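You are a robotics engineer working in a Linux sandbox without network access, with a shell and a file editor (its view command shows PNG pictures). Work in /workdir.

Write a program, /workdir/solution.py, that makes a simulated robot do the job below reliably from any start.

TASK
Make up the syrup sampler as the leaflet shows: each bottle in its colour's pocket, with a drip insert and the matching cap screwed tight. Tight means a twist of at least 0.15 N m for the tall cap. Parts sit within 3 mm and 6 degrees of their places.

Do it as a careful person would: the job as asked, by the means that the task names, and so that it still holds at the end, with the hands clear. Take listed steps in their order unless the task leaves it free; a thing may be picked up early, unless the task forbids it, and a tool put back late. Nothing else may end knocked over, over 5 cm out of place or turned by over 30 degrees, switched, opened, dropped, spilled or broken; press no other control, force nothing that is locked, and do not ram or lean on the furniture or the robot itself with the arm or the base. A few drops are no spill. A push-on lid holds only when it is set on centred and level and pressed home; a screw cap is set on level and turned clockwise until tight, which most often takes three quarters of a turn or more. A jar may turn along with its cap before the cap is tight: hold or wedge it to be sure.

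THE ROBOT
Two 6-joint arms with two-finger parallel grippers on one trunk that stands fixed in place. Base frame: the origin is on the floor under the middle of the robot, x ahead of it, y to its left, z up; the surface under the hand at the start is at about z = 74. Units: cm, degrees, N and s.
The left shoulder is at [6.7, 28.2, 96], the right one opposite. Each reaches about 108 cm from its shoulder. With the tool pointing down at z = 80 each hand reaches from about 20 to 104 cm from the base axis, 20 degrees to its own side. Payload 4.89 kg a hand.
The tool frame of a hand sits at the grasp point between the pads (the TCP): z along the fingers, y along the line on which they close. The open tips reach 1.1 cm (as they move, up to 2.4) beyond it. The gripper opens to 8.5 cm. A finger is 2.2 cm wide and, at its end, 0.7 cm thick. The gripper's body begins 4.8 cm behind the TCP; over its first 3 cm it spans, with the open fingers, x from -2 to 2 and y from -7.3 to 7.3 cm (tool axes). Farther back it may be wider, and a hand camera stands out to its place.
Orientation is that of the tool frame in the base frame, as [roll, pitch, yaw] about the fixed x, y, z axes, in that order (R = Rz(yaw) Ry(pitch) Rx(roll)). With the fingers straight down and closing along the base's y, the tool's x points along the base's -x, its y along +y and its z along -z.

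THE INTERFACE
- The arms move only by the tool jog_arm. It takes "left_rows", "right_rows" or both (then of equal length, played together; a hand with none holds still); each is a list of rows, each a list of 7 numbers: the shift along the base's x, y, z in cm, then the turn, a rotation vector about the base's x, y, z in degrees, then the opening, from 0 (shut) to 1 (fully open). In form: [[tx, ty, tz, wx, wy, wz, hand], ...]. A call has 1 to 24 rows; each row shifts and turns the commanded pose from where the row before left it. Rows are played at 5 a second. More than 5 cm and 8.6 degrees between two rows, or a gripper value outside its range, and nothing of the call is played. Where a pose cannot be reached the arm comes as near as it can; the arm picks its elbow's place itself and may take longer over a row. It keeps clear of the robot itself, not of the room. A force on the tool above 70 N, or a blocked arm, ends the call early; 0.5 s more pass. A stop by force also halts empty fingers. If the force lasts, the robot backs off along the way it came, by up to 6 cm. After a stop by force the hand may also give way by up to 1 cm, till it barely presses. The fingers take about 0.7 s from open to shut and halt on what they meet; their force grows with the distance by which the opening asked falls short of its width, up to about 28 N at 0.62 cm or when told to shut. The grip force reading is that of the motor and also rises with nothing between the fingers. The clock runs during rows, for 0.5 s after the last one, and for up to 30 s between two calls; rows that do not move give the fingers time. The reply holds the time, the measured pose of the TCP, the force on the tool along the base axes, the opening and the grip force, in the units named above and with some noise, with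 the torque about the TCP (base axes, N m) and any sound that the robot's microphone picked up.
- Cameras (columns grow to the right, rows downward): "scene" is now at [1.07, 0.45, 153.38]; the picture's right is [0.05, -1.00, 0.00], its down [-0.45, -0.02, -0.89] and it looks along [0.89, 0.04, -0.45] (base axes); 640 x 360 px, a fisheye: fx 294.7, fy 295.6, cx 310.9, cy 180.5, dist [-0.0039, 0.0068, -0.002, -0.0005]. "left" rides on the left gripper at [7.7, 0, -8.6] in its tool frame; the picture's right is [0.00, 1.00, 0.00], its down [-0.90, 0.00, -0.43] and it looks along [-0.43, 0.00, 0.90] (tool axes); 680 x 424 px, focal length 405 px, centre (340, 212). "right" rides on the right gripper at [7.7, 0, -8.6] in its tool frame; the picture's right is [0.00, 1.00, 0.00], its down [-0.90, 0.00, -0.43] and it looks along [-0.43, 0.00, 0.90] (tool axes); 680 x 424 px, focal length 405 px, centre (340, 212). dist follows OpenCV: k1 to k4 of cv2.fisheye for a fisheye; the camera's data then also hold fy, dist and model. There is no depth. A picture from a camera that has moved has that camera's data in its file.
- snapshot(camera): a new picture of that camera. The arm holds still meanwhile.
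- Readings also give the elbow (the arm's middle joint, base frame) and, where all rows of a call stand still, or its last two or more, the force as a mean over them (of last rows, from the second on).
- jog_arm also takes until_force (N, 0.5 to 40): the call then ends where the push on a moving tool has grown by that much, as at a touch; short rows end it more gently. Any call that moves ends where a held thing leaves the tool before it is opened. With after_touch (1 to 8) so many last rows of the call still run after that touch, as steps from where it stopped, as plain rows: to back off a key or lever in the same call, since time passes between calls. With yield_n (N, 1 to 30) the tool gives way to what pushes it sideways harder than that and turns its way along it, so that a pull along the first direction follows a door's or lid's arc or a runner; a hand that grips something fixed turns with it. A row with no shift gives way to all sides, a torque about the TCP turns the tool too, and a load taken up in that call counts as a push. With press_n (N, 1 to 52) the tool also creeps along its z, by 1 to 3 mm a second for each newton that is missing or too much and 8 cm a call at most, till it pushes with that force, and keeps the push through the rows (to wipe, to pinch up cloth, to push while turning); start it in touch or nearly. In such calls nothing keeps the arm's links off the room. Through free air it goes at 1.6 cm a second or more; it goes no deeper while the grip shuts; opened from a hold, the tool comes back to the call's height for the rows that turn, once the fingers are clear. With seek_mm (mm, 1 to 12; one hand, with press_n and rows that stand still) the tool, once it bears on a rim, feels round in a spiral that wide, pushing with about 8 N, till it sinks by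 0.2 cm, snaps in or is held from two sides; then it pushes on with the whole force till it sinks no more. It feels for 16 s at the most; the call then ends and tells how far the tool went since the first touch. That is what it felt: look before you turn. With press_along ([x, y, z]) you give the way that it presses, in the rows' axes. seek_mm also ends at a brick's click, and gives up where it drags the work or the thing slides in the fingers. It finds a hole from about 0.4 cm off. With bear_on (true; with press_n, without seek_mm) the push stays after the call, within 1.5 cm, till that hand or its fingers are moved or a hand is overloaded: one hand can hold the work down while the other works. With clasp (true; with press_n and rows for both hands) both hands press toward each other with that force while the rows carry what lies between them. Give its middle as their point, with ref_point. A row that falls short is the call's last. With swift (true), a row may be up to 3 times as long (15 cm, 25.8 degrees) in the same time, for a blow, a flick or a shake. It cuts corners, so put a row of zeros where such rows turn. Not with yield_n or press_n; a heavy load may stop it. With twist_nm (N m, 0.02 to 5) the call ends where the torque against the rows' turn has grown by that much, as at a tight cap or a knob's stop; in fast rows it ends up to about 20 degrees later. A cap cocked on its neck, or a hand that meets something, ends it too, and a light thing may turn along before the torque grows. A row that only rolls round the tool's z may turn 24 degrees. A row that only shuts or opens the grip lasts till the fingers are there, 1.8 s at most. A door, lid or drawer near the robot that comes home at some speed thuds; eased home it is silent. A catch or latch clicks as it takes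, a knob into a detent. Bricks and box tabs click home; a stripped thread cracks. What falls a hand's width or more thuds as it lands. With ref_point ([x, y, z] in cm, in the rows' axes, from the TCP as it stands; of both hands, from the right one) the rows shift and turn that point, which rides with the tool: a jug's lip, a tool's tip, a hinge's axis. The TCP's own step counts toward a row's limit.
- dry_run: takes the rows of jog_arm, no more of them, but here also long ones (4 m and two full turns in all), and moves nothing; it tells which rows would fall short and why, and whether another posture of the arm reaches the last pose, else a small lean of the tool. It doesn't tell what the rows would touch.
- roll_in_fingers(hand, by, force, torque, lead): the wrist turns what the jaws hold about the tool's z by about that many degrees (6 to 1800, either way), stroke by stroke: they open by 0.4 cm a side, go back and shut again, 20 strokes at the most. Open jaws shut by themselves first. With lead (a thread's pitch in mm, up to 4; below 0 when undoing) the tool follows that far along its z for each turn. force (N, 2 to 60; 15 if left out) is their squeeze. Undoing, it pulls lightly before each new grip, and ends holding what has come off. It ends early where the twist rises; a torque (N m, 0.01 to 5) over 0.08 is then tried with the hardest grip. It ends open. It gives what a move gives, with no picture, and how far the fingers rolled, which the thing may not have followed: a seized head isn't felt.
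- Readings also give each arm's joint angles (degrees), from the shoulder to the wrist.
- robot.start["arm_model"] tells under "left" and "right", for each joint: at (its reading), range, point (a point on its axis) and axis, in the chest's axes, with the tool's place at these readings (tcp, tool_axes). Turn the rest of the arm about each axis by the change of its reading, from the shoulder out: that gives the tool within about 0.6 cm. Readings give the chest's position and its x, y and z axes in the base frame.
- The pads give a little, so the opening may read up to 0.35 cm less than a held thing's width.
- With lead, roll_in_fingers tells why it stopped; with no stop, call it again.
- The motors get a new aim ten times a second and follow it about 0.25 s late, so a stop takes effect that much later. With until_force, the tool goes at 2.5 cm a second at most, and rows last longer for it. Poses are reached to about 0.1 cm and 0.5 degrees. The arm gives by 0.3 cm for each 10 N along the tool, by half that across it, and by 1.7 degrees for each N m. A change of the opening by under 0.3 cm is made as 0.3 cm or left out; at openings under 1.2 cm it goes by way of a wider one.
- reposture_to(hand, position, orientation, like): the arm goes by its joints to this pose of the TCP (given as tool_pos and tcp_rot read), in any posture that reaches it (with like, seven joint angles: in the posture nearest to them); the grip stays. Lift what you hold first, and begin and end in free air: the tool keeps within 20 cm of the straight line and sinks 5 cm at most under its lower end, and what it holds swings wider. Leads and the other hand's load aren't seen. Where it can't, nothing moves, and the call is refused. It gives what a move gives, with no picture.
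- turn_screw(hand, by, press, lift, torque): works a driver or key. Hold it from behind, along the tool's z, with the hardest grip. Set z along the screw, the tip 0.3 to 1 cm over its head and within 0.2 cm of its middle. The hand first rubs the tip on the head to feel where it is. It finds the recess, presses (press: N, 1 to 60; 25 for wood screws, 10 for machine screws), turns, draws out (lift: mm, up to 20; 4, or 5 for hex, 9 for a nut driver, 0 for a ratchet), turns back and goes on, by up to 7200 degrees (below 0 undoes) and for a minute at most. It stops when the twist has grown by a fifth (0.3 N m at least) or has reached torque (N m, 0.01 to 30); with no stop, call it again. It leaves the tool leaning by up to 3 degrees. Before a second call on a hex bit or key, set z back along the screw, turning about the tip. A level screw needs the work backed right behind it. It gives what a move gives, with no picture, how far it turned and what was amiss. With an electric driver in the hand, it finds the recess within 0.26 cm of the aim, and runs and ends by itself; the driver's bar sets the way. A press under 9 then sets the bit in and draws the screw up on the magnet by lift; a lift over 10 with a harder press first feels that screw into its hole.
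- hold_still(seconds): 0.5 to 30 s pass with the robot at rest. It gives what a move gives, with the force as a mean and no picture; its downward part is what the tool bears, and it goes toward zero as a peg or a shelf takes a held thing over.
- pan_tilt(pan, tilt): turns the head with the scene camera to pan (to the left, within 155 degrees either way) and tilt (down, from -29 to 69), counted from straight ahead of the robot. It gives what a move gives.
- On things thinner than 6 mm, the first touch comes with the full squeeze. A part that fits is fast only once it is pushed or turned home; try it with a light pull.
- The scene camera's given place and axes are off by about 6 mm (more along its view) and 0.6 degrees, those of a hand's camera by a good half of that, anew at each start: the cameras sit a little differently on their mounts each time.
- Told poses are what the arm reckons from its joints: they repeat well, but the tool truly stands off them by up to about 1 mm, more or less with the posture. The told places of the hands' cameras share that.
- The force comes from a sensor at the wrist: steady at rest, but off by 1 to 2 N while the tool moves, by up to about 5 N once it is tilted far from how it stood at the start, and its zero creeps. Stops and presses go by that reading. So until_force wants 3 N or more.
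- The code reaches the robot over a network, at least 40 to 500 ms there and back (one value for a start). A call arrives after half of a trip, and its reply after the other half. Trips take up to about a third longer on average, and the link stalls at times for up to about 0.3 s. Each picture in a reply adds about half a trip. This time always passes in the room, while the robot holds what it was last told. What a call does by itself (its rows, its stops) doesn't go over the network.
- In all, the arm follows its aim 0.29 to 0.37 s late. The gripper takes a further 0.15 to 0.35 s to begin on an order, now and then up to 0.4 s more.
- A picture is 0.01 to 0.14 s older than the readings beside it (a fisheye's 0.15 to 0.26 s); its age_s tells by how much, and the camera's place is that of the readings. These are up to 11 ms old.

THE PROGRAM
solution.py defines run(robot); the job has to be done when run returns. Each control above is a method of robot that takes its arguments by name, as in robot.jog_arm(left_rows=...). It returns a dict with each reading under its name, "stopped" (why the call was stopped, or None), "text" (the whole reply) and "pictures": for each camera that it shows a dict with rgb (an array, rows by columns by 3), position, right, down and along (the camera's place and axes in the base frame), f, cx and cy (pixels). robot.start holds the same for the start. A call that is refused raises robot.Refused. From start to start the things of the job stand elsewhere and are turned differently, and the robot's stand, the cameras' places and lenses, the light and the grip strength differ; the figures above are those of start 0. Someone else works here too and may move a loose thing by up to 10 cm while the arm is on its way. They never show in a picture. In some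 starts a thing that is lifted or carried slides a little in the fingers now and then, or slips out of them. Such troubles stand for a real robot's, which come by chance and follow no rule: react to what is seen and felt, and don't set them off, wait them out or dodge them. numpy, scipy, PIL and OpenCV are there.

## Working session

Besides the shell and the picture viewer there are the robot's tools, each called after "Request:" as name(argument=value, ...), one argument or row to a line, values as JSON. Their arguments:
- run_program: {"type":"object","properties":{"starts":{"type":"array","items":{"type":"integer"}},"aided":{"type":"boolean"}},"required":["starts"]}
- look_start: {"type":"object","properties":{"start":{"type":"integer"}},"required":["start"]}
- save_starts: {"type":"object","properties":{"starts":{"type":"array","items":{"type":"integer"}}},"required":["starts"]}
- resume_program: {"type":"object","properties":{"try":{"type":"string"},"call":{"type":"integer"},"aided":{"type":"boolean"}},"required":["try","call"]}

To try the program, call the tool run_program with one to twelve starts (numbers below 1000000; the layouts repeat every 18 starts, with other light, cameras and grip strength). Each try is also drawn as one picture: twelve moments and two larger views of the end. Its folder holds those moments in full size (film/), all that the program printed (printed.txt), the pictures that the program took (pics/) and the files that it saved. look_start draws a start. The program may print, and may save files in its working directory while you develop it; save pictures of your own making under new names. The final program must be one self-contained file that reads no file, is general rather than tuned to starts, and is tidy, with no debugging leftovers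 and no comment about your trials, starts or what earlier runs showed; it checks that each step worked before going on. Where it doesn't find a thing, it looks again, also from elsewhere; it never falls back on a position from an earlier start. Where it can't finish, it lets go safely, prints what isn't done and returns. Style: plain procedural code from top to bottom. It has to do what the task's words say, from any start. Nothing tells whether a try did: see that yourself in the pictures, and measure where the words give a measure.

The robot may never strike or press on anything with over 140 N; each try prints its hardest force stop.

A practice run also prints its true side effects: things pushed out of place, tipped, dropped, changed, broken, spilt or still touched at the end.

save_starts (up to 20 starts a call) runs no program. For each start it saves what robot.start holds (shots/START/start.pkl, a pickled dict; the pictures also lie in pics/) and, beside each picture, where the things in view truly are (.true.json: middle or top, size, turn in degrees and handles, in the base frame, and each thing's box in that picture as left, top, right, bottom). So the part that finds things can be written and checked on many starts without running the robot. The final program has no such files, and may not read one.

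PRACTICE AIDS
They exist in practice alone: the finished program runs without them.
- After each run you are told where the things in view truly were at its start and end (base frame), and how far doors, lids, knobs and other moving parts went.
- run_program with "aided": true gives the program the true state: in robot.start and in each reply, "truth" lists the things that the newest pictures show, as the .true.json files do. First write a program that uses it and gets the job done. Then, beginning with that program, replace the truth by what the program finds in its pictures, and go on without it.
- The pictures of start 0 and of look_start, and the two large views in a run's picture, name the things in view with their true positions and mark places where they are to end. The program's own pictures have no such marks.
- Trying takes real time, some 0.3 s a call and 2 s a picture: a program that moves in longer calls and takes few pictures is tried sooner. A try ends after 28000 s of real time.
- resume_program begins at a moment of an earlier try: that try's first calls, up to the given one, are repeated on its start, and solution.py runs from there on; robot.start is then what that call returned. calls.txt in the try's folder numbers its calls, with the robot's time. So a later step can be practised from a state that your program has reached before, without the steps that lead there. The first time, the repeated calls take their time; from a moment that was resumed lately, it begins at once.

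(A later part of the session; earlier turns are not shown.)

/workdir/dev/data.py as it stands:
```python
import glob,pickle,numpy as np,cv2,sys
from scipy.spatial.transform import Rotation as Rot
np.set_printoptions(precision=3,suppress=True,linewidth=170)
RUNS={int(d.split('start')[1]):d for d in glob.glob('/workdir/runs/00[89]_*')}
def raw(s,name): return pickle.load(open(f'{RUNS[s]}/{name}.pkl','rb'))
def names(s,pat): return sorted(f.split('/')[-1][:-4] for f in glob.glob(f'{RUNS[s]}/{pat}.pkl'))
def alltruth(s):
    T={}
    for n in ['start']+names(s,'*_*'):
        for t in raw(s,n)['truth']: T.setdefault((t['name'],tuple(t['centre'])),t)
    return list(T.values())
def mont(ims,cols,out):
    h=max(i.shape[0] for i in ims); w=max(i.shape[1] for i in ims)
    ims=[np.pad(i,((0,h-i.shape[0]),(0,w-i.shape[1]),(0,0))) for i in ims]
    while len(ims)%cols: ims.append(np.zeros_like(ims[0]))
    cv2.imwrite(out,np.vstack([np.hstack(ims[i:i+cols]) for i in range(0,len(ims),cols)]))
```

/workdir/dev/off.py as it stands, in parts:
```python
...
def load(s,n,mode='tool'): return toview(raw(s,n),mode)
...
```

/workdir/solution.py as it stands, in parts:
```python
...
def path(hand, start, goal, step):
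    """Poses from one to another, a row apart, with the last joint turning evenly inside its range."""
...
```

Request:
run_program(
  starts=[210,212,213,214,215,216,217,219,221,224,227,229],
)

```text
start 210: the program ran to its end; ended at 1874 s after 755 calls; force stops 0; side effects: none; picture: runs/028_start210/film.png
truly, at the start (base frame, cm): sampler caddy middle [73.7, 11.2, 75.7], turned 139.0 degrees; square vanilla bottle middle [78.0, 42.0, 79.1], turned -174.0 degrees; drip insert middle [67.7, -35.2, 76.0], turned -103.0 degrees; square cherry bottle middle [68.8, 47.6, 79.1], turned -159.0 degrees; drip insert middle [62.2, -26.4, 76.0], turned -86.0 degrees; square mint bottle middle [79.3, 33.5, 79.1], turned -19.0 degrees; drip insert middle [55.4, -27.4, 76.0], turned -43.0 degrees; square lavender bottle middle [61.4, 49.3, 79.1], turned -30.0 degrees; drip insert middle [60.4, -34.8, 76.0], turned 157.0 degrees; square ginger bottle middle [71.8, 36.5, 79.1], turned -91.0 degrees; drip insert middle [74.4, -28.6, 76.0], turned -95.0 degrees; tall cap middle [73.7, -15.5, 76.3], turned -86.0 degrees; tall cap middle [64.7, -13.5, 76.3], turned -73.0 degrees; tall cap middle [70.3, -28.9, 76.3], turned -92.0 degrees; tall cap middle [85.7, -31.5, 76.3], turned 96.0 degrees; tall cap middle [85.3, -19.7, 76.3], turned 178.0 degrees
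truly, at the end (base frame, cm): sampler caddy middle [71.5, 10.1, 75.7], turned 128.0 degrees; square vanilla bottle middle [78.4, 1.3, 79.1], turned -55.0 degrees; square cherry bottle middle [75.0, 5.7, 79.1], turned -55.0 degrees; square mint bottle middle [71.5, 10.1, 79.1], turned -55.0 degrees; square lavender bottle middle [68.1, 14.5, 79.1], turned 35.0 degrees; square ginger bottle middle [64.6, 18.9, 79.1], turned -145.0 degrees; tall cap middle [78.4, 1.3, 83.7], turned 94.0 degrees; tall cap middle [75.0, 5.7, 83.7], turned 81.0 degrees; tall cap middle [71.5, 10.1, 83.7], turned 79.0 degrees; tall cap middle [68.1, 14.5, 83.7], turned -96.0 degrees; tall cap middle [64.6, 18.9, 83.7], turned -14.0 degrees
Setback: the part slipped out of the fingers
Setback: the part slipped out of the fingers
Setback: the part slipped out of the fingers

start 212: the program ran to its end; ended at 1747 s after 684 calls; force stops 0; side effects: none; picture: runs/028_start212/film.png
truly, at the start (base frame, cm): sampler caddy middle [75.0, 1.7, 75.7], turned 64.0 degrees; square vanilla bottle middle [83.7, 38.3, 79.1], turned 98.0 degrees; drip insert middle [64.4, -27.5, 76.0], turned -102.0 degrees; square cherry bottle middle [59.9, 32.4, 79.1], turned -64.0 degrees; drip insert middle [55.2, -16.2, 75.2], turned -4.0 degrees; square mint bottle middle [83.6, 30.5, 79.1], turned -162.0 degrees; drip insert middle [86.8, -22.4, 75.2], turned -52.0 degrees; square lavender bottle middle [64.4, 23.4, 79.1], turned 30.0 degrees; drip insert middle [84.8, -30.0, 76.0], turned -96.0 degrees; square ginger bottle middle [71.9, 32.4, 79.1], turned 82.0 degrees; drip insert middle [76.9, -28.1, 76.0], turned -149.0 degrees; tall cap middle [84.4, -37.4, 76.3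], turned 4.0 degrees; tall cap middle [55.0, -36.2, 76.3], turned 23.0 degrees; tall cap middle [86.5, -14.7, 75.4], turned 156.0 degrees; tall cap middle [55.0, -22.6, 76.3], turned 59.0 degrees; tall cap middle [79.8, -35.6, 76.3], turned -87.0 degrees
truly, at the end (base frame, cm): sampler caddy middle [66.9, -0.5, 75.7], turned 63.0 degrees; square vanilla bottle middle [61.8, -10.4, 79.1], turned 150.0 degrees; drip insert middle [72.0, 9.5, 83.7], turned -168.0 degrees; square cherry bottle middle [64.3, -5.5, 79.1], turned -30.0 degrees; drip insert middle [64.3, -5.5, 83.7], turned 67.0 degrees; square mint bottle middle [66.9, -0.5, 79.1], turned 150.0 degrees; drip insert middle [69.4, 4.5, 83.7], turned -123.0 degrees; square lavender bottle middle [69.4, 4.5, 79.1], turned -30.0 degrees; drip insert middle [61.8, -10.4, 83.7], turned 118.0 degrees; square ginger bottle middle [71.9, 9.5, 79.1], turned -30.0 degrees; tall cap middle [61.8, -10.4, 83.7], turned -176.0 degrees; tall cap middle [64.3, -5.5, 83.7], turned -158.0 degrees; tall cap middle [66.9, -0.5, 83.7], turned -31.0 degrees; tall cap middle [69.4, 4.5, 83.7], turned -139.0 degrees; tall cap middle [71.9, 9.5, 83.7], turned 92.0 degrees
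Setback: the insert is not where it was

start 213: the program ran to its end; ended at 1820 s after 811 calls; force stops 0; side effects: none; picture: runs/028_start213/film.png
truly, at the start (base frame, cm): sampler caddy middle [76.6, 17.4, 75.7], turned 42.0 degrees; square vanilla bottle middle [71.9, 45.9, 79.1], turned -75.0 degrees; drip insert middle [56.1, -12.9, 76.0], turned 91.0 degrees; square cherry bottle middle [70.8, 51.8, 79.1], turned -89.0 degrees; drip insert middle [63.2, -19.1, 76.0], turned 41.0 degrees; square mint bottle middle [83.8, 45.4, 79.1], turned 144.0 degrees; drip insert middle [75.6, -27.6, 76.0], turned 17.0 degrees; square lavender bottle middle [93.0, 39.8, 75.8], turned -41.0 degrees; drip insert middle [85.0, -19.6, 76.0], turned 180.0 degrees; square ginger bottle middle [70.8, 38.6, 79.1], turned -90.0 degrees; drip insert middle [81.1, -8.8, 76.0], turned 37.0 degrees; tall cap middle [77.0, -20.4, 76.3], turned -5.0 degrees; tall cap middle [88.7, -7.6, 75.4], turned 85.0 degrees; tall cap middle [69.5, -28.4, 76.3], turned 110.0 degrees; tall cap middle [88.6, -14.8, 75.4], turned 98.0 degrees; tall cap middle [56.3, -22.1, 76.3], turned -63.0 degrees
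truly, at the end (base frame, cm): sampler caddy middle [62.5, 4.1, 75.7], turned 32.0 degrees; square vanilla bottle middle [53.0, -1.9, 79.1], turned -151.0 degrees; drip insert middle [53.0, -1.8, 83.7], turned 45.0 degrees; square cherry bottle middle [57.7, 1.1, 79.1], turned -151.0 degrees; drip insert middle [67.2, 7.1, 83.7], turned 160.0 degrees; square mint bottle middle [62.5, 4.1, 79.1], turned 119.0 degrees; square lavender bottle middle [67.2, 7.0, 79.1], turned -61.0 degrees; square ginger bottle middle [72.0, 10.0, 79.1], turned -151.0 degrees; drip insert middle [57.7, 1.1, 83.7], turned 140.0 degrees; tall cap middle [53.0, -1.9, 83.7], turned 171.0 degrees; tall cap middle [57.7, 1.1, 83.7], turned 102.0 degrees; tall cap middle [62.5, 4.1, 83.7], turned -74.0 degrees; tall cap middle [67.2, 7.0, 83.7], turned 28.0 degrees; tall cap middle [72.0, 10.0, 83.7], turned 113.0 degrees
Setback: the part slipped out of the fingers
Setback: the part slipped out of the fingers

start 214: the program ran to its end; ended at 1673 s after 685 calls; force stops 0; side effects: none; picture: runs/028_start214/film.png
truly, at the start (base frame, cm): sampler caddy middle [68.4, 9.3, 75.7], turned -130.0 degrees; square vanilla bottle middle [79.8, 42.4, 79.1], turned 177.0 degrees; drip insert middle [80.2, -19.6, 76.0], turned -5.0 degrees; square cherry bottle middle [53.2, 40.5, 79.1], turned -103.0 degrees; drip insert middle [47.1, -29.4, 74.9], turned 126.0 degrees; square mint bottle middle [73.5, 30.7, 79.1], turned -148.0 degrees; drip insert middle [58.9, -29.4, 76.0], turned -34.0 degrees; square lavender bottle middle [76.1, 55.3, 75.8], turned 171.0 degrees; drip insert middle [47.9, -20.2, 75.0], turned 111.0 degrees; square ginger bottle middle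 [69.8, 43.6, 79.1], turned 123.0 degrees; drip insert middle [74.4, -31.4, 76.0], turned 70.0 degrees; tall cap middle [58.3, -21.5, 76.3], turned 53.0 degrees; tall cap middle [66.6, -26.4, 76.3], turned -164.0 degrees; tall cap middle [80.5, -13.0, 76.3], turned 4.0 degrees; tall cap middle [73.8, -20.7, 76.3], turned -130.0 degrees; tall cap middle [50.2, -12.8, 76.3], turned -173.0 degrees
truly, at the end (base frame, cm): sampler caddy middle [62.6, 4.1, 75.7], turned -130.0 degrees; square vanilla bottle middle [69.7, 12.7, 79.1], turned 47.0 degrees; square cherry bottle middle [66.2, 8.4, 79.1], turned 137.0 degrees; square mint bottle middle [62.6, 4.1, 79.1], turned -133.0 degrees; square lavender bottle middle [59.0, -0.2, 79.1], turned -43.0 degrees; drip insert middle [55.4, -4.5, 83.7], turned 17.0 degrees; square ginger bottle middle [55.4, -4.5, 79.1], turned 137.0 degrees; tall cap middle [69.7, 12.7, 83.7], turned -143.0 degrees; tall cap middle [66.2, 8.4, 83.7], turned 1.0 degrees; tall cap middle [62.6, 4.1, 83.7], turned 155.0 degrees; tall cap middle [59.0, -0.2, 83.7], turned 35.0 degrees; tall cap middle [55.4, -4.5, 83.7], turned -53.0 degrees

start 215: the program ran to its end; ended at 1979 s after 814 calls; force stops 0; side effects: none; picture: runs/028_start215/film.png
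truly, at the start (base frame, cm): sampler caddy middle [77.4, 11.5, 75.7], turned -5.0 degrees; square vanilla bottle middle [89.3, 26.6, 79.1], turned 92.0 degrees; drip insert middle [61.1, -28.4, 76.0], turned -31.0 degrees; square cherry bottle middle [62.5, 36.5, 79.1], turned -75.0 degrees; drip insert middle [59.3, -33.7, 76.0], turned -51.0 degrees; square mint bottle middle [82.2, 32.6, 79.1], turned -79.0 degrees; drip insert middle [91.5, -34.2, 75.2], turned 0.0 degrees; square lavender bottle middle [83.5, 43.9, 79.1], turned -120.0 degrees; drip insert middle [75.7, -36.6, 76.0], turned -9.0 degrees; square ginger bottle middle [75.7, 25.7, 79.1], turned 149.0 degrees; drip insert middle [88.4, -26.1, 76.0], turned -179.0 degrees; tall cap middle [75.8, -19.3, 76.3], turned -134.0 degrees; tall cap middle [55.4, -23.2, 75.4], turned 89.0 degrees; tall cap middle [80.8, -30.7, 76.3], turned 90.0 degrees; tall cap middle [61.3, -17.7, 76.3], turned -13.0 degrees; tall cap middle [57.7, -40.7, 75.4], turned -39.0 degrees
truly, at the end (base frame, cm): sampler caddy middle [70.1, 6.9, 75.7], turned -36.0 degrees; square vanilla bottle middle [61.0, 13.6, 79.1], turned -129.0 degrees; square cherry bottle middle [65.6, 10.2, 79.1], turned 51.0 degrees; square mint bottle middle [70.1, 6.9, 79.1], turned 51.0 degrees; square lavender bottle middle [74.6, 3.6, 79.1], turned -129.0 degrees; square ginger bottle middle [79.1, 0.3, 79.1], turned 141.0 degrees; tall cap middle [61.0, 13.6, 83.7], turned 8.0 degrees; tall cap middle [65.6, 10.2, 83.7], turned -175.0 degrees; tall cap middle [70.1, 6.9, 83.7], turned -100.0 degrees; tall cap middle [74.6, 3.6, 83.7], turned 142.0 degrees; tall cap middle [79.1, 0.3, 83.7], turned 35.0 degrees
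Setback: the part slipped out of the fingers
Setback: the fingers met something on their way down
Setback: the part slipped out of the fingers

start 216: the program ran to its end; ended at 1576 s after 710 calls; force stops 0; side effects: none; picture: runs/028_start216/film.png
truly, at the start (base frame, cm): sampler caddy middle [72.0, 13.7, 75.7], turned -29.0 degrees; square vanilla bottle middle [74.5, 45.2, 79.1], turned 28.0 degrees; drip insert middle [71.9, -22.7, 76.0], turned -152.0 degrees; square cherry bottle middle [72.5, 58.6, 79.1], turned 58.0 degrees; drip insert middle [72.1, -3.4, 76.0], turned -118.0 degrees; square mint bottle middle [82.6, 42.6, 79.1], turned -59.0 degrees; drip insert middle [77.4, -25.3, 75.2], turned 72.0 degrees; square lavender bottle middle [60.8, 54.8, 79.1], turned 18.0 degrees; drip insert middle [57.9, -3.8, 76.0], turned 27.0 degrees; square ginger bottle middle [84.0, 53.2, 79.1], turned 69.0 degrees; drip insert middle [54.8, -11.1, 76.0], turned -50.0 degrees; tall cap middle [80.7, -19.6, 76.3], turned -70.0 degrees; tall cap middle [77.0, -5.4, 76.3], turned 133.0 degrees; tall cap middle [88.8, -18.9, 75.4], turned 96.0 degrees; tall cap middle [64.7, -23.6, 76.3], turned -168.0 degrees; tall cap middle [84.5, -6.7, 76.3], turned -35.0 degrees
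truly, at the end (base frame, cm): sampler caddy middle [65.6, 11.6, 75.7], turned -29.0 degrees; square vanilla bottle middle [55.7, 16.9, 79.1], turned 148.0 degrees; drip insert middle [60.6, 14.2, 83.7], turned 115.0 degrees; square cherry bottle middle [60.6, 14.3, 79.1], turned -32.0 degrees; drip insert middle [65.6, 11.6, 83.7], turned 175.0 degrees; square mint bottle middle [65.6, 11.6, 79.1], turned -122.0 degrees; square lavender bottle middle [70.5, 8.9, 79.1], turned -32.0 degrees; drip insert middle [70.5, 8.9, 83.7], turned 119.0 degrees; square ginger bottle middle [75.4, 6.2, 79.1], turned -32.0 degrees; tall cap middle [55.7, 16.9, 83.7], turned 106.0 degrees; tall cap middle [60.6, 14.3, 83.7], turned -97.0 degrees; tall cap middle [65.6, 11.6, 83.7], turned 42.0 degrees; tall cap middle [70.5, 8.9, 83.7], turned 8.0 degrees; tall cap middle [75.4, 6.2, 83.7], turned 111.0 degrees
Setback: the part slipped out of the fingers

start 217: the program ran to its end; ended at 1599 s after 646 calls; force stops 0; side effects: none; picture: runs/028_start217/film.png
truly, at the start (base frame, cm): sampler caddy middle [72.9, 12.3, 75.7], turned -59.0 degrees; square vanilla bottle middle [77.7, 47.5, 79.1], turned 49.0 degrees; drip insert middle [85.1, -28.4, 76.0], turned -33.0 degrees; square cherry bottle middle [85.8, 35.2, 79.1], turned 148.0 degrees; drip insert middle [83.1, -7.5, 76.0], turned 66.0 degrees; square mint bottle middle [86.7, 45.8, 79.1], turned -116.0 degrees; drip insert middle [89.7, -27.1, 76.0], turned -126.0 degrees; square lavender bottle middle [65.8, 48.3, 79.1], turned 135.0 degrees; drip insert middle [76.9, -9.6, 76.0], turned -1.0 degrees; square ginger bottle middle [78.3, 36.8, 79.1], turned -140.0 degrees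; drip insert middle [62.2, -20.5, 76.0], turned 9.0 degrees; tall cap middle [61.5, -25.9, 76.3], turned 95.0 degrees; tall cap middle [74.7, -32.9, 75.4], turned 13.0 degrees; tall cap middle [73.5, -25.5, 76.3], turned 6.0 degrees; tall cap middle [67.0, -17.3, 76.3], turned 163.0 degrees; tall cap middle [61.0, -12.0, 76.3], turned 73.0 degrees
truly, at the end (base frame, cm): sampler caddy middle [70.0, 11.3, 75.7], turned -49.0 degrees; square vanilla bottle middle [62.6, 19.7, 79.1], turned 128.0 degrees; drip insert middle [73.7, 7.1, 83.7], turned -103.0 degrees; square cherry bottle middle [66.3, 15.5, 79.1], turned 130.0 degrees; drip insert middle [77.4, 2.9, 83.7], turned -39.0 degrees; square mint bottle middle [70.0, 11.3, 79.1], turned -142.0 degrees; drip insert middle [66.2, 15.5, 83.7], turned 174.0 degrees; square lavender bottle middle [73.7, 7.1, 79.1], turned -142.0 degrees; drip insert middle [62.6, 19.7, 83.7], turned 112.0 degrees; square ginger bottle middle [77.4, 2.9, 79.1], turned -52.0 degrees; tall cap middle [62.6, 19.7, 83.7], turned -78.0 degrees; tall cap middle [66.3, 15.5, 83.7], turned -18.0 degrees; tall cap middle [70.0, 11.3, 83.7], turned 178.0 degrees; tall cap middle [73.7, 7.1, 83.7], turned -40.0 degrees; tall cap middle [77.4, 2.9, 83.7], turned -114.0 degrees

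start 219: the program ran to its end; ended at 1827 s after 820 calls; force stops 0; side effects: none; picture: runs/028_start219/film.png
truly, at the start (base frame, cm): sampler caddy middle [71.7, 21.3, 75.7], turned -165.0 degrees; square vanilla bottle middle [81.3, 45.9, 79.1], turned -27.0 degrees; drip insert middle [50.9, -25.3, 74.9], turned 57.0 degrees; square cherry bottle middle [92.9, 46.3, 75.8], turned 114.0 degrees; drip insert middle [70.0, -7.4, 76.0], turned -107.0 degrees; square mint bottle middle [80.2, 38.0, 79.1], turned -46.0 degrees; drip insert middle [86.9, -8.6, 75.2], turned -89.0 degrees; square lavender bottle middle [64.7, 61.6, 76.3], turned 177.0 degrees; drip insert middle [74.2, -22.7, 76.0], turned 96.0 degrees; square ginger bottle middle [71.0, 45.5, 79.1], turned -56.0 degrees; drip insert middle [81.0, -21.1, 76.0], turned 123.0 degrees; tall cap middle [64.4, -20.9, 76.3], turned -173.0 degrees; tall cap middle [78.7, -26.6, 76.3], turned 79.0 degrees; tall cap middle [88.9, -16.0, 75.4], turned -83.0 degrees; tall cap middle [51.0, -22.9, 75.4], turned -85.0 degrees; tall cap middle [72.7, -28.2, 76.3], turned 5.0 degrees
truly, at the end (base frame, cm): sampler caddy middle [65.4, 16.1, 75.7], turned 135.0 degrees; square vanilla bottle middle [73.3, 8.2, 79.1], turned 41.0 degrees; square cherry bottle middle [69.4, 12.2, 79.1], turned -139.0 degrees; square mint bottle middle [65.4, 16.1, 79.1], turned 41.0 degrees; square lavender bottle middle [61.5, 20.1, 79.1], turned 41.0 degrees; square ginger bottle middle [57.6, 24.1, 79.1], turned 41.0 degrees; tall cap middle [73.3, 8.2, 83.7], turned 3.0 degrees; tall cap middle [69.4, 12.2, 83.7], turned -106.0 degrees; tall cap middle [65.4, 16.1, 83.7], turned -84.0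 degrees; tall cap middle [61.5, 20.1, 83.7], turned 115.0 degrees; tall cap middle [57.6, 24.1, 83.7], turned -165.0 degrees
Setback: the cap is not where it was

start 221: the program ran to its end; ended at 1627 s after 758 calls; force stops 0; side effects: none; picture: runs/028_start221/film.png
truly, at the start (base frame, cm): sampler caddy middle [85.1, -1.2, 75.7], turned -31.0 degrees; square vanilla bottle middle [86.5, 28.5, 79.1], turned -179.0 degrees; drip insert middle [97.3, -34.7, 75.0], turned -110.0 degrees; square cherry bottle middle [67.2, 46.5, 75.8], turned 169.0 degrees; drip insert middle [95.3, -39.5, 76.0], turned 62.0 degrees; square mint bottle middle [93.4, 23.0, 79.1], turned -44.0 degrees; drip insert middle [66.4, -40.0, 76.0], turned -86.0 degrees; square lavender bottle middle [82.6, 18.7, 79.1], turned -134.0 degrees; drip insert middle [87.3, -30.9, 76.0], turned 158.0 degrees; square ginger bottle middle [86.8, 33.9, 79.1], turned -4.0 degrees; drip insert middle [82.0, -21.5, 75.0], turned 4.0 degrees; tall cap middle [70.5, -23.3, 76.3], turned 98.0 degrees; tall cap middle [80.9, -42.7, 76.3], turned -90.0 degrees; tall cap middle [96.0, -20.3, 75.4], turned -27.0 degrees; tall cap middle [91.9, -47.9, 75.4], turned -9.0 degrees; tall cap middle [71.9, -33.0, 76.3], turned -1.0 degrees
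truly, at the end (base frame, cm): sampler caddy middle [68.6, 1.0, 75.7], turned -71.0 degrees; square vanilla bottle middle [65.0, 11.6, 79.1], turned -74.0 degrees; square cherry bottle middle [66.8, 6.3, 79.1], turned 106.0 degrees; square mint bottle middle [68.6, 1.0, 79.1], turned 16.0 degrees; square lavender bottle middle [70.4, -4.3, 79.1], turned -74.0 degrees; square ginger bottle middle [72.2, -9.6, 79.1], turned 16.0 degrees; tall cap middle [65.0, 11.6, 83.7], turned -83.0 degrees; tall cap middle [66.8, 6.3, 83.7], turned 92.0 degrees; tall cap middle [68.6, 1.0, 83.7], turned 150.0 degrees; tall cap middle [70.4, -4.3, 83.7], turned 163.0 degrees; tall cap middle [72.2, -9.6, 83.7], turned 164.0 degrees
Setback: the bottle slides in the fingers
Setback: the part slipped out of the fingers

start 224: the program ran to its end; ended at 1669 s after 737 calls; force stops 0; side effects: none; picture: runs/028_start224/film.png
truly, at the start (base frame, cm): sampler caddy middle [73.2, 12.1, 75.7], turned -3.0 degrees; square vanilla bottle middle [72.8, 39.7, 79.1], turned -13.0 degrees; drip insert middle [61.2, -36.3, 74.9], turned 126.0 degrees; square cherry bottle middle [65.8, 45.4, 79.1], turned -18.0 degrees; drip insert middle [56.5, -32.4, 76.0], turned -94.0 degrees; square mint bottle middle [84.6, 42.9, 79.1], turned -16.0 degrees; drip insert middle [62.1, -21.1, 76.0], turned 143.0 degrees; square lavender bottle middle [59.7, 42.3, 79.1], turned 166.0 degrees; square ginger bottle middle [72.4, 31.0, 79.1], turned 48.0 degrees; drip insert middle [79.5, -24.0, 76.0], turned 115.0 degrees; tall cap middle [72.7, -12.5, 76.3], turned 70.0 degrees; tall cap middle [66.0, -9.7, 75.4], turned 2.0 degrees; tall cap middle [73.7, -21.9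, 76.3], turned -166.0 degrees; tall cap middle [77.6, -13.5, 76.3], turned -77.0 degrees; tall cap middle [59.7, -14.8, 76.3], turned 37.0 degrees; bottle board middle [70.8, 38.7, 74.4], turned -91.0 degrees
truly, at the end (base frame, cm): sampler caddy middle [64.0, 7.1, 75.7], turned -4.0 degrees; square vanilla bottle middle [52.8, 7.8, 79.1], turned 173.0 degrees; square cherry bottle middle [58.4, 7.4, 79.1], turned 173.0 degrees; square mint bottle middle [64.0, 7.1, 79.1], turned 173.0 degrees; square lavender bottle middle [69.6, 6.7, 79.1], turned -7.0 degrees; tall cap middle [52.8, 7.8, 83.7], turned -133.0 degrees; tall cap middle [58.4, 7.4, 83.7], turned 11.0 degrees; tall cap middle [64.0, 7.1, 83.7], turned -40.0 degrees; tall cap middle [69.6, 6.7, 83.7], turned 98.0 degrees; tall cap middle [75.2, 6.4, 83.7], turned -168.0 degrees
Setback: the part slipped out of the fingers

start 227: the program ran to its end; ended at 1679 s after 755 calls; force stops 0; side effects: none; picture: runs/028_start227/film.png
truly, at the start (base frame, cm): sampler caddy middle [82.9, 2.8, 75.7], turned 146.0 degrees; square vanilla bottle middle [84.7, 35.5, 79.1], turned -166.0 degrees; drip insert middle [70.6, -29.1, 76.0], turned -27.0 degrees; square cherry bottle middle [67.8, 38.6, 79.1], turned -72.0 degrees; drip insert middle [90.2, -23.9, 76.0], turned 179.0 degrees; square mint bottle middle [86.5, 26.5, 79.1], turned 11.0 degrees; drip insert middle [62.9, -38.2, 75.2], turned -84.0 degrees; square lavender bottle middle [74.4, 31.0, 79.1], turned 11.0 degrees; drip insert middle [77.6, -19.1, 76.0], turned 11.0 degrees; square ginger bottle middle [91.7, 33.7, 79.1], turned -154.0 degrees; drip insert middle [88.2, -33.0, 76.0], turned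 -55.0 degrees; tall cap middle [92.1, -42.2, 75.4], turned 180.0 degrees; tall cap middle [95.3, -18.3, 76.3], turned -131.0 degrees; tall cap middle [96.7, -25.1, 76.3], turned 94.0 degrees; tall cap middle [75.7, -31.3, 76.3], turned 3.0 degrees; tall cap middle [80.4, -36.1, 76.3], turned 142.0 degrees
truly, at the end (base frame, cm): sampler caddy middle [71.5, 7.1, 75.7], turned 126.0 degrees; square vanilla bottle middle [78.2, -1.9, 79.1], turned -57.0 degrees; square cherry bottle middle [74.8, 2.6, 79.1], turned 33.0 degrees; square mint bottle middle [71.5, 7.1, 79.1], turned 123.0 degrees; square lavender bottle middle [68.2, 11.6, 79.1], turned 123.0 degrees; drip insert middle [71.5, 7.1, 83.7], turned -165.0 degrees; square ginger bottle middle [64.9, 16.1, 79.1], turned -57.0 degrees; tall cap middle [78.2, -1.9, 83.7], turned 74.0 degrees; tall cap middle [74.8, 2.6, 83.7], turned 19.0 degrees; tall cap middle [71.5, 7.1, 83.7], turned -100.0 degrees; tall cap middle [68.2, 11.6, 83.7], turned 122.0 degrees; tall cap middle [64.9, 16.1, 83.7], turned -36.0 degrees
Setback: the insert is not where it was

start 229: the program ran to its end; ended at 1400 s after 638 calls; force stops 0; side effects: none; picture: runs/028_start229/film.png
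truly, at the start (base frame, cm): sampler caddy middle [61.4, 13.3, 75.7], turned 27.0 degrees; square vanilla bottle middle [71.3, 43.1, 79.1], turned -87.0 degrees; drip insert middle [51.1, -31.4, 76.0], turned 169.0 degrees; square cherry bottle middle [69.9, 29.3, 79.1], turned -7.0 degrees; drip insert middle [72.4, -13.0, 76.0], turned 79.0 degrees; square mint bottle middle [79.7, 40.7, 79.1], turned 121.0 degrees; drip insert middle [60.2, -24.8, 76.0], turned 173.0 degrees; square lavender bottle middle [54.4, 40.3, 79.1], turned 73.0 degrees; drip insert middle [75.5, -27.9, 76.0], turned -151.0 degrees; square ginger bottle middle [66.6, 37.1, 79.1], turned 34.0 degrees; drip insert middle [50.5, -12.8, 76.0], turned -46.0 degrees; tall cap middle [68.4, -34.1, 76.3], turned -157.0 degrees; tall cap middle [57.8, -37.2, 75.4], turned -6.0 degrees; tall cap middle [49.0, -19.4, 76.3], turned -124.0 degrees; tall cap middle [58.9, -29.5, 76.3], turned -66.0 degrees; tall cap middle [79.3, -13.5, 76.3], turned -154.0 degrees
truly, at the end (base frame, cm): sampler caddy middle [59.6, 8.4, 75.7], turned 27.0 degrees; square vanilla bottle middle [49.6, 3.4, 79.1], turned 114.0 degrees; square cherry bottle middle [54.6, 5.9, 79.1], turned -156.0 degrees; square mint bottle middle [59.6, 8.4, 79.1], turned 114.0 degrees; square lavender bottle middle [64.6, 11.0, 79.1], turned -66.0 degrees; square ginger bottle middle [69.6, 13.5, 79.1], turned 24.0 degrees; drip insert middle [59.6, 8.4, 83.7], turned 47.0 degrees; tall cap middle [49.6, 3.4, 83.7], turned 15.0 degrees; tall cap middle [54.6, 5.9, 83.7], turned -134.0 degrees; tall cap middle [59.6, 8.4, 83.7], turned 31.0 degrees; tall cap middle [64.6, 11.0, 83.7], turned 107.0 degrees; tall cap middle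 [69.6, 13.5, 83.7], turned 6.0 degrees
```

```bash
cd /workdir && cmp solution.py /tmp/final_v2.py && cmp solution.py runs/028_start210/solution.py && ls runs/028_start210/film && cat > dev/ends2.py <<'E'
import glob,json,sys,cv2,numpy as np
sys.path.insert(0,'/workdir/dev')
from data import mont
CAD={210:(71.5,10.1,128),212:(66.9,-.5,63),213:(62.5,4.1,32),214:(62.6,4.1,-130),215:(70.1,6.9,-36),216:(65.6,11.6,-29),217:(70,11.3,-49),219:(65.4,16.1,135),221:(68.6,1,-71),224:(64,7.1,-4),227:(71.5,7.1,126),229:(59.6,8.4,27)}
rows=[]
for s,(x,y,a) in CAD.items():
    d=f'/workdir/runs/028_start{s}'; ax=np.array([np.cos(np.radians(a)),np.sin(np.radians(a)),0])
    fs=sorted((f for f in glob.glob(d+'/pics/*_right.json') if '/000_' not in f),key=lambda f:int(f.split('/')[-1].split('_')[0]))
    J=[json.load(open(f)) for f in fs]
    def tcp(j):
        R=np.array([j['right'],j['down'],j['along']]).T@np.array([[0,1,0],[-.9028,0,-.43],[-.43,0,.9028]]); return np.array(j['position'])-R@[7.7,0,-8.65]
    def crop(i,P):
        j=J[i]; l=np.array([j['right'],j['down'],j['along']])@(P-j['position']); u=l[:2]/l[2]*j['f']+[j['cx'],j['cy']]; r=int(2.3*j['f']/l[2])
        im=cv2.imread(fs[i][:-4]+'png'); return cv2.resize(cv2.getRectSubPix(im,(2*r,2*r),tuple(map(float,u))),(110,110))
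    ins,caps=[],[]
    for k in range(5):
        P=np.array([x,y,84.3])+5.6*(k-2)*ax
        over=[i for i,j in enumerate(J) if np.linalg.norm((tcp(j)-P)[:2])<2.6 and 91.4<tcp(j)[2]<93.2 and i>12]
        groups=np.split(over,np.flatnonzero(np.diff(over)>2)+1)
        caps.append(crop(over[-1],P+[0,0,.5])); ins.append(crop(groups[-2][-1] if len(groups)>1 else over[0],P-[0,0,.7]))
    lab=np.zeros((110,70,3),np.uint8); cv2.putText(lab,str(s),(2,60),0,.8,(255,255,255),2)
    rows.append(np.hstack([lab]+ins+[np.zeros((110,20,3),np.uint8)]+caps))
cv2.imwrite('/workdir/tmp/a.png',np.vstack(rows))
E
python3 dev/ends2.py; grep -c "Not done" runs/028_*/printed.txt | tr '\n' ' '
```

```text
00_0s.png
01_49s.png
02_101s.png
03_182s.png
04_298s.png
05_419s.png
06_655s.png
07_853s.png
08_1054s.png
09_1305s.png
10_1526s.png
11_1874s.png
runs/028_start210/printed.txt:0 runs/028_start212/printed.txt:0 runs/028_start213/printed.txt:0 runs/028_start214/printed.txt:0 runs/028_start215/printed.txt:0 runs/028_start216/printed.txt:0 runs/028_start217/printed.txt:0 runs/028_start219/printed.txt:0 runs/028_start221/printed.txt:0 runs/028_start224/printed.txt:0 runs/028_start227/printed.txt:0 runs/028_start229/printed.txt:0 
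```

View /workdir/tmp/a.png

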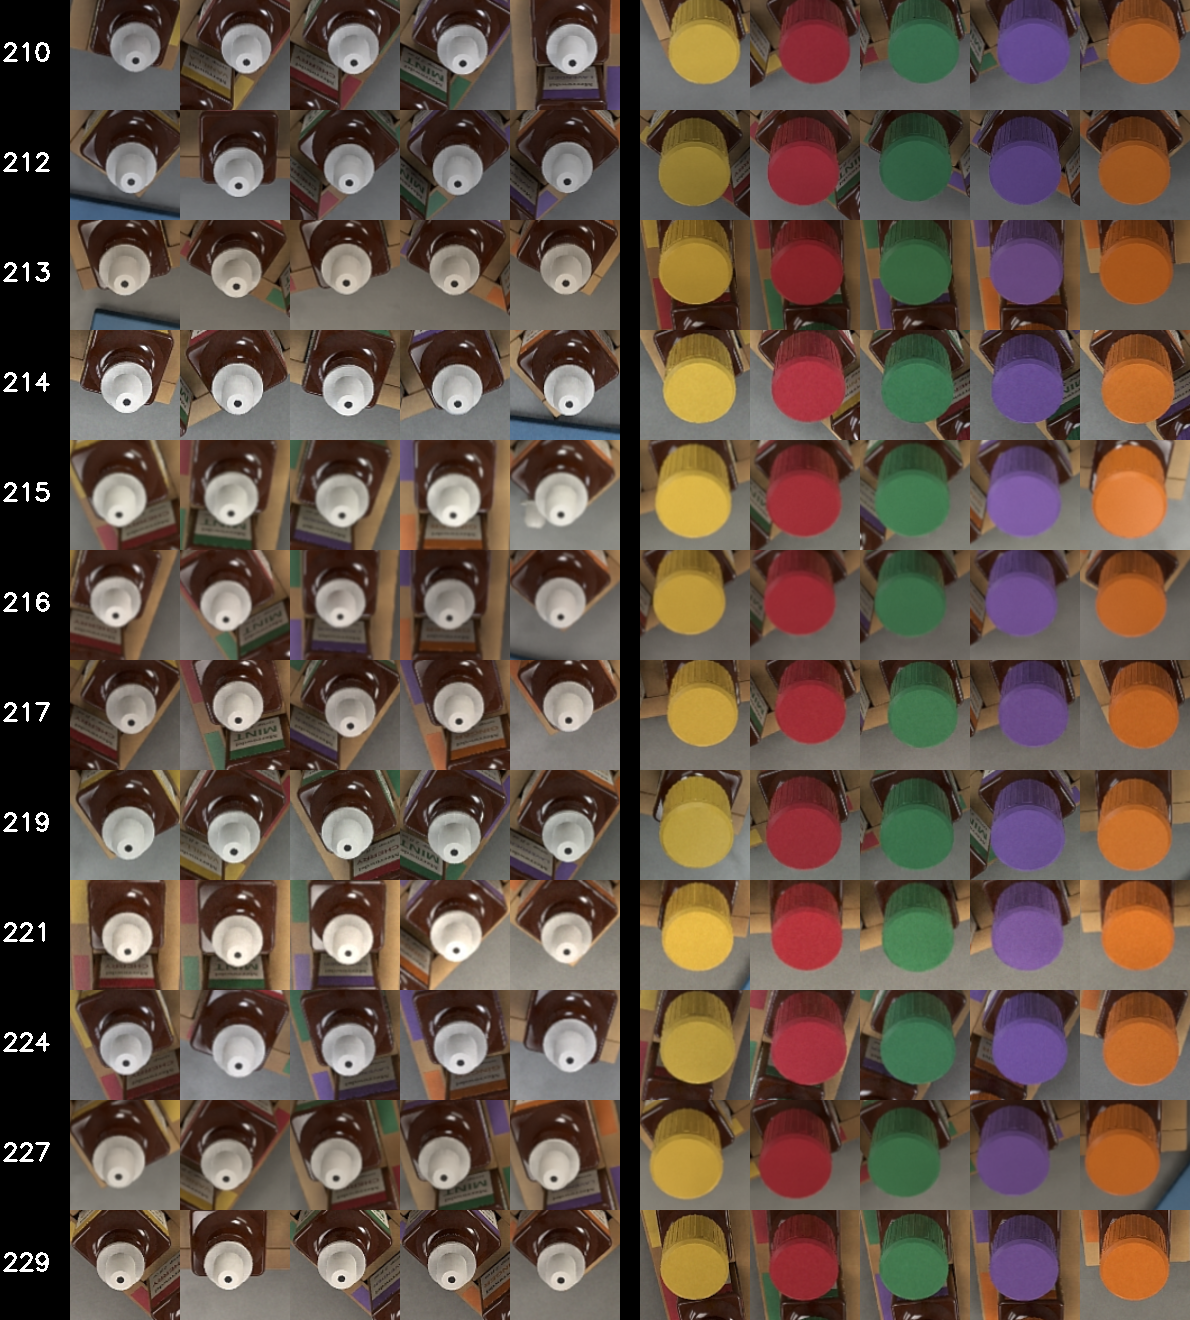

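```bash
cd /workdir && cat > /tmp/q.py <<'E'
import glob,json,sys,cv2,numpy as np
sys.path.insert(0,'/workdir/dev')
from data import mont
ims=[]
for s in (210,213,215,216,221,224):
    d=f'/workdir/runs/028_start{s}'
    fs=sorted((f for f in glob.glob(d+'/pics/*.json') if '/000_' not in f),key=lambda f:int(f.split('/')[-1].split('_')[0]))
    T=[]
    for f in fs:
        j=json.load(open(f)); R=np.array([j['right'],j['down'],j['along']]).T@np.array([[0,1,0],[-.9028,0,-.43],[-.43,0,.9028]]); T.append((np.array(j['position'])-R@[7.7,0,-8.65],R[:,2]))
    i=24
    while i<len(fs)-3:
        if all(abs(T[i+k][0][2]-(74+22*-T[i+k][1][2]))<1.0 for k in range(3)):
            k=next(k for k in range(i-1,0,-1) if T[k][0][2]<91.5)
            print(s,fs[k].split('/')[-1],T[k][0].round(1),T[k][1].round(2),'look',T[i][0].round(0))
            im=cv2.resize(cv2.imread(fs[k][:-4]+'png')[120:424,170:510],None,fx=.8,fy=.8); cv2.putText(im,f'{s} {fs[k].split("/")[-1][:3]}',(4,22),0,.7,(0,255,255),2); ims.append(im); i+=3
        i+=1
mont(ims,4,'/workdir/tmp/a.png')
E
python3 /tmp/q.py
```

```text
210 084_right.json [73.7 11.1 81. ] [ 0. -0. -1.] look [75. 10. 96.]
210 689_right.json [ 73.7 -15.5  80.4] [ 0. -0. -1.] look [ 75. -10.  96.]
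210 745_right.json [ 72.1 -29.9  80.4] [ 0. -0. -1.] look [ 75. -14.  96.]
213 125_left.json [62.5  4.1 90.4] [-0.   -0.01 -1.  ] look [84. 47. 96.]
213 261_left.json [52.9 -1.8 90.3] [-0. -0. -1.] look [72. 47. 96.]
215 292_right.json [ 75.7 -36.6  81. ] [ 0.  0. -1.] look [79. -3. 96.]
215 325_right.json [78.3 -6.8 79. ] [-0.    0.87 -0.49] look [79. -8. 96.]
215 485_right.json [ 91.5 -34.1  80.3] [ 0.   -0.01 -1.  ] look [ 81. -15.  96.]
216 695_right.json [ 72.4 -18.2  80.3] [-0.  0. -1.] look [68.  2. 96.]
221 149_left.json [93.4 22.9 87. ] [-0.   -0.01 -1.  ] look [92. 25. 96.]
221 758_right.json [ 76.8 -38.8  80.3] [ 0.55  0.31 -0.77] look [ 79. -38.  96.]
224 262_left.json [58.3  7.5 90.3] [-0. -0. -1.] look [65. 44. 96.]
```

View /workdir/tmp/a.png

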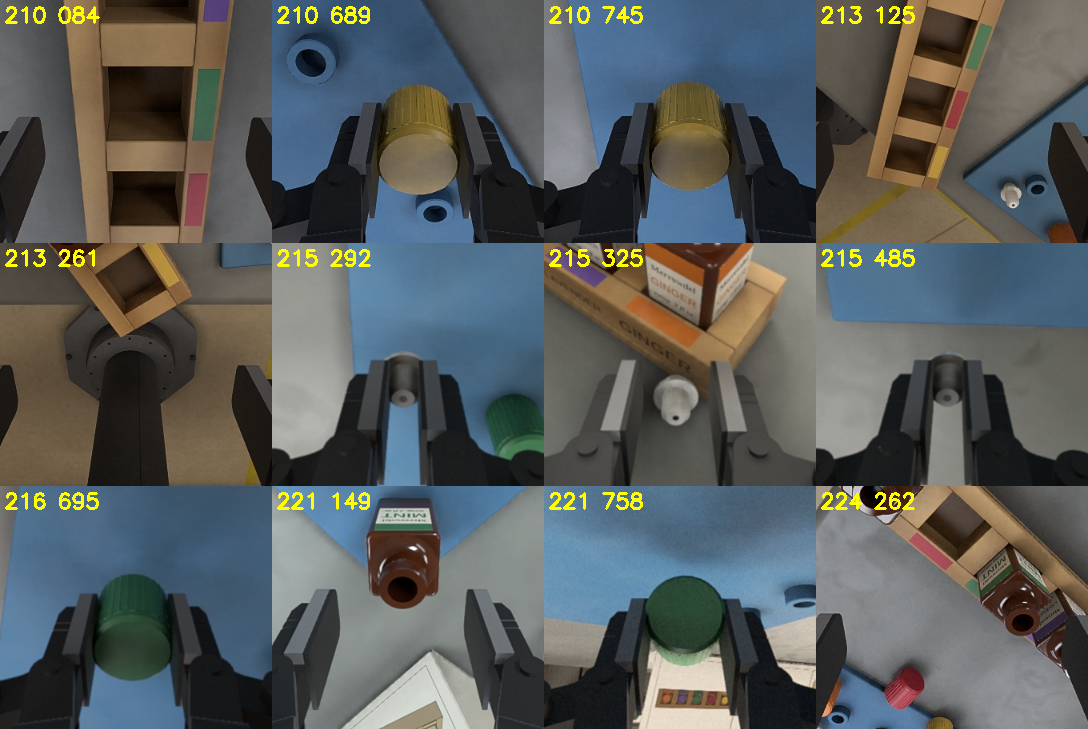

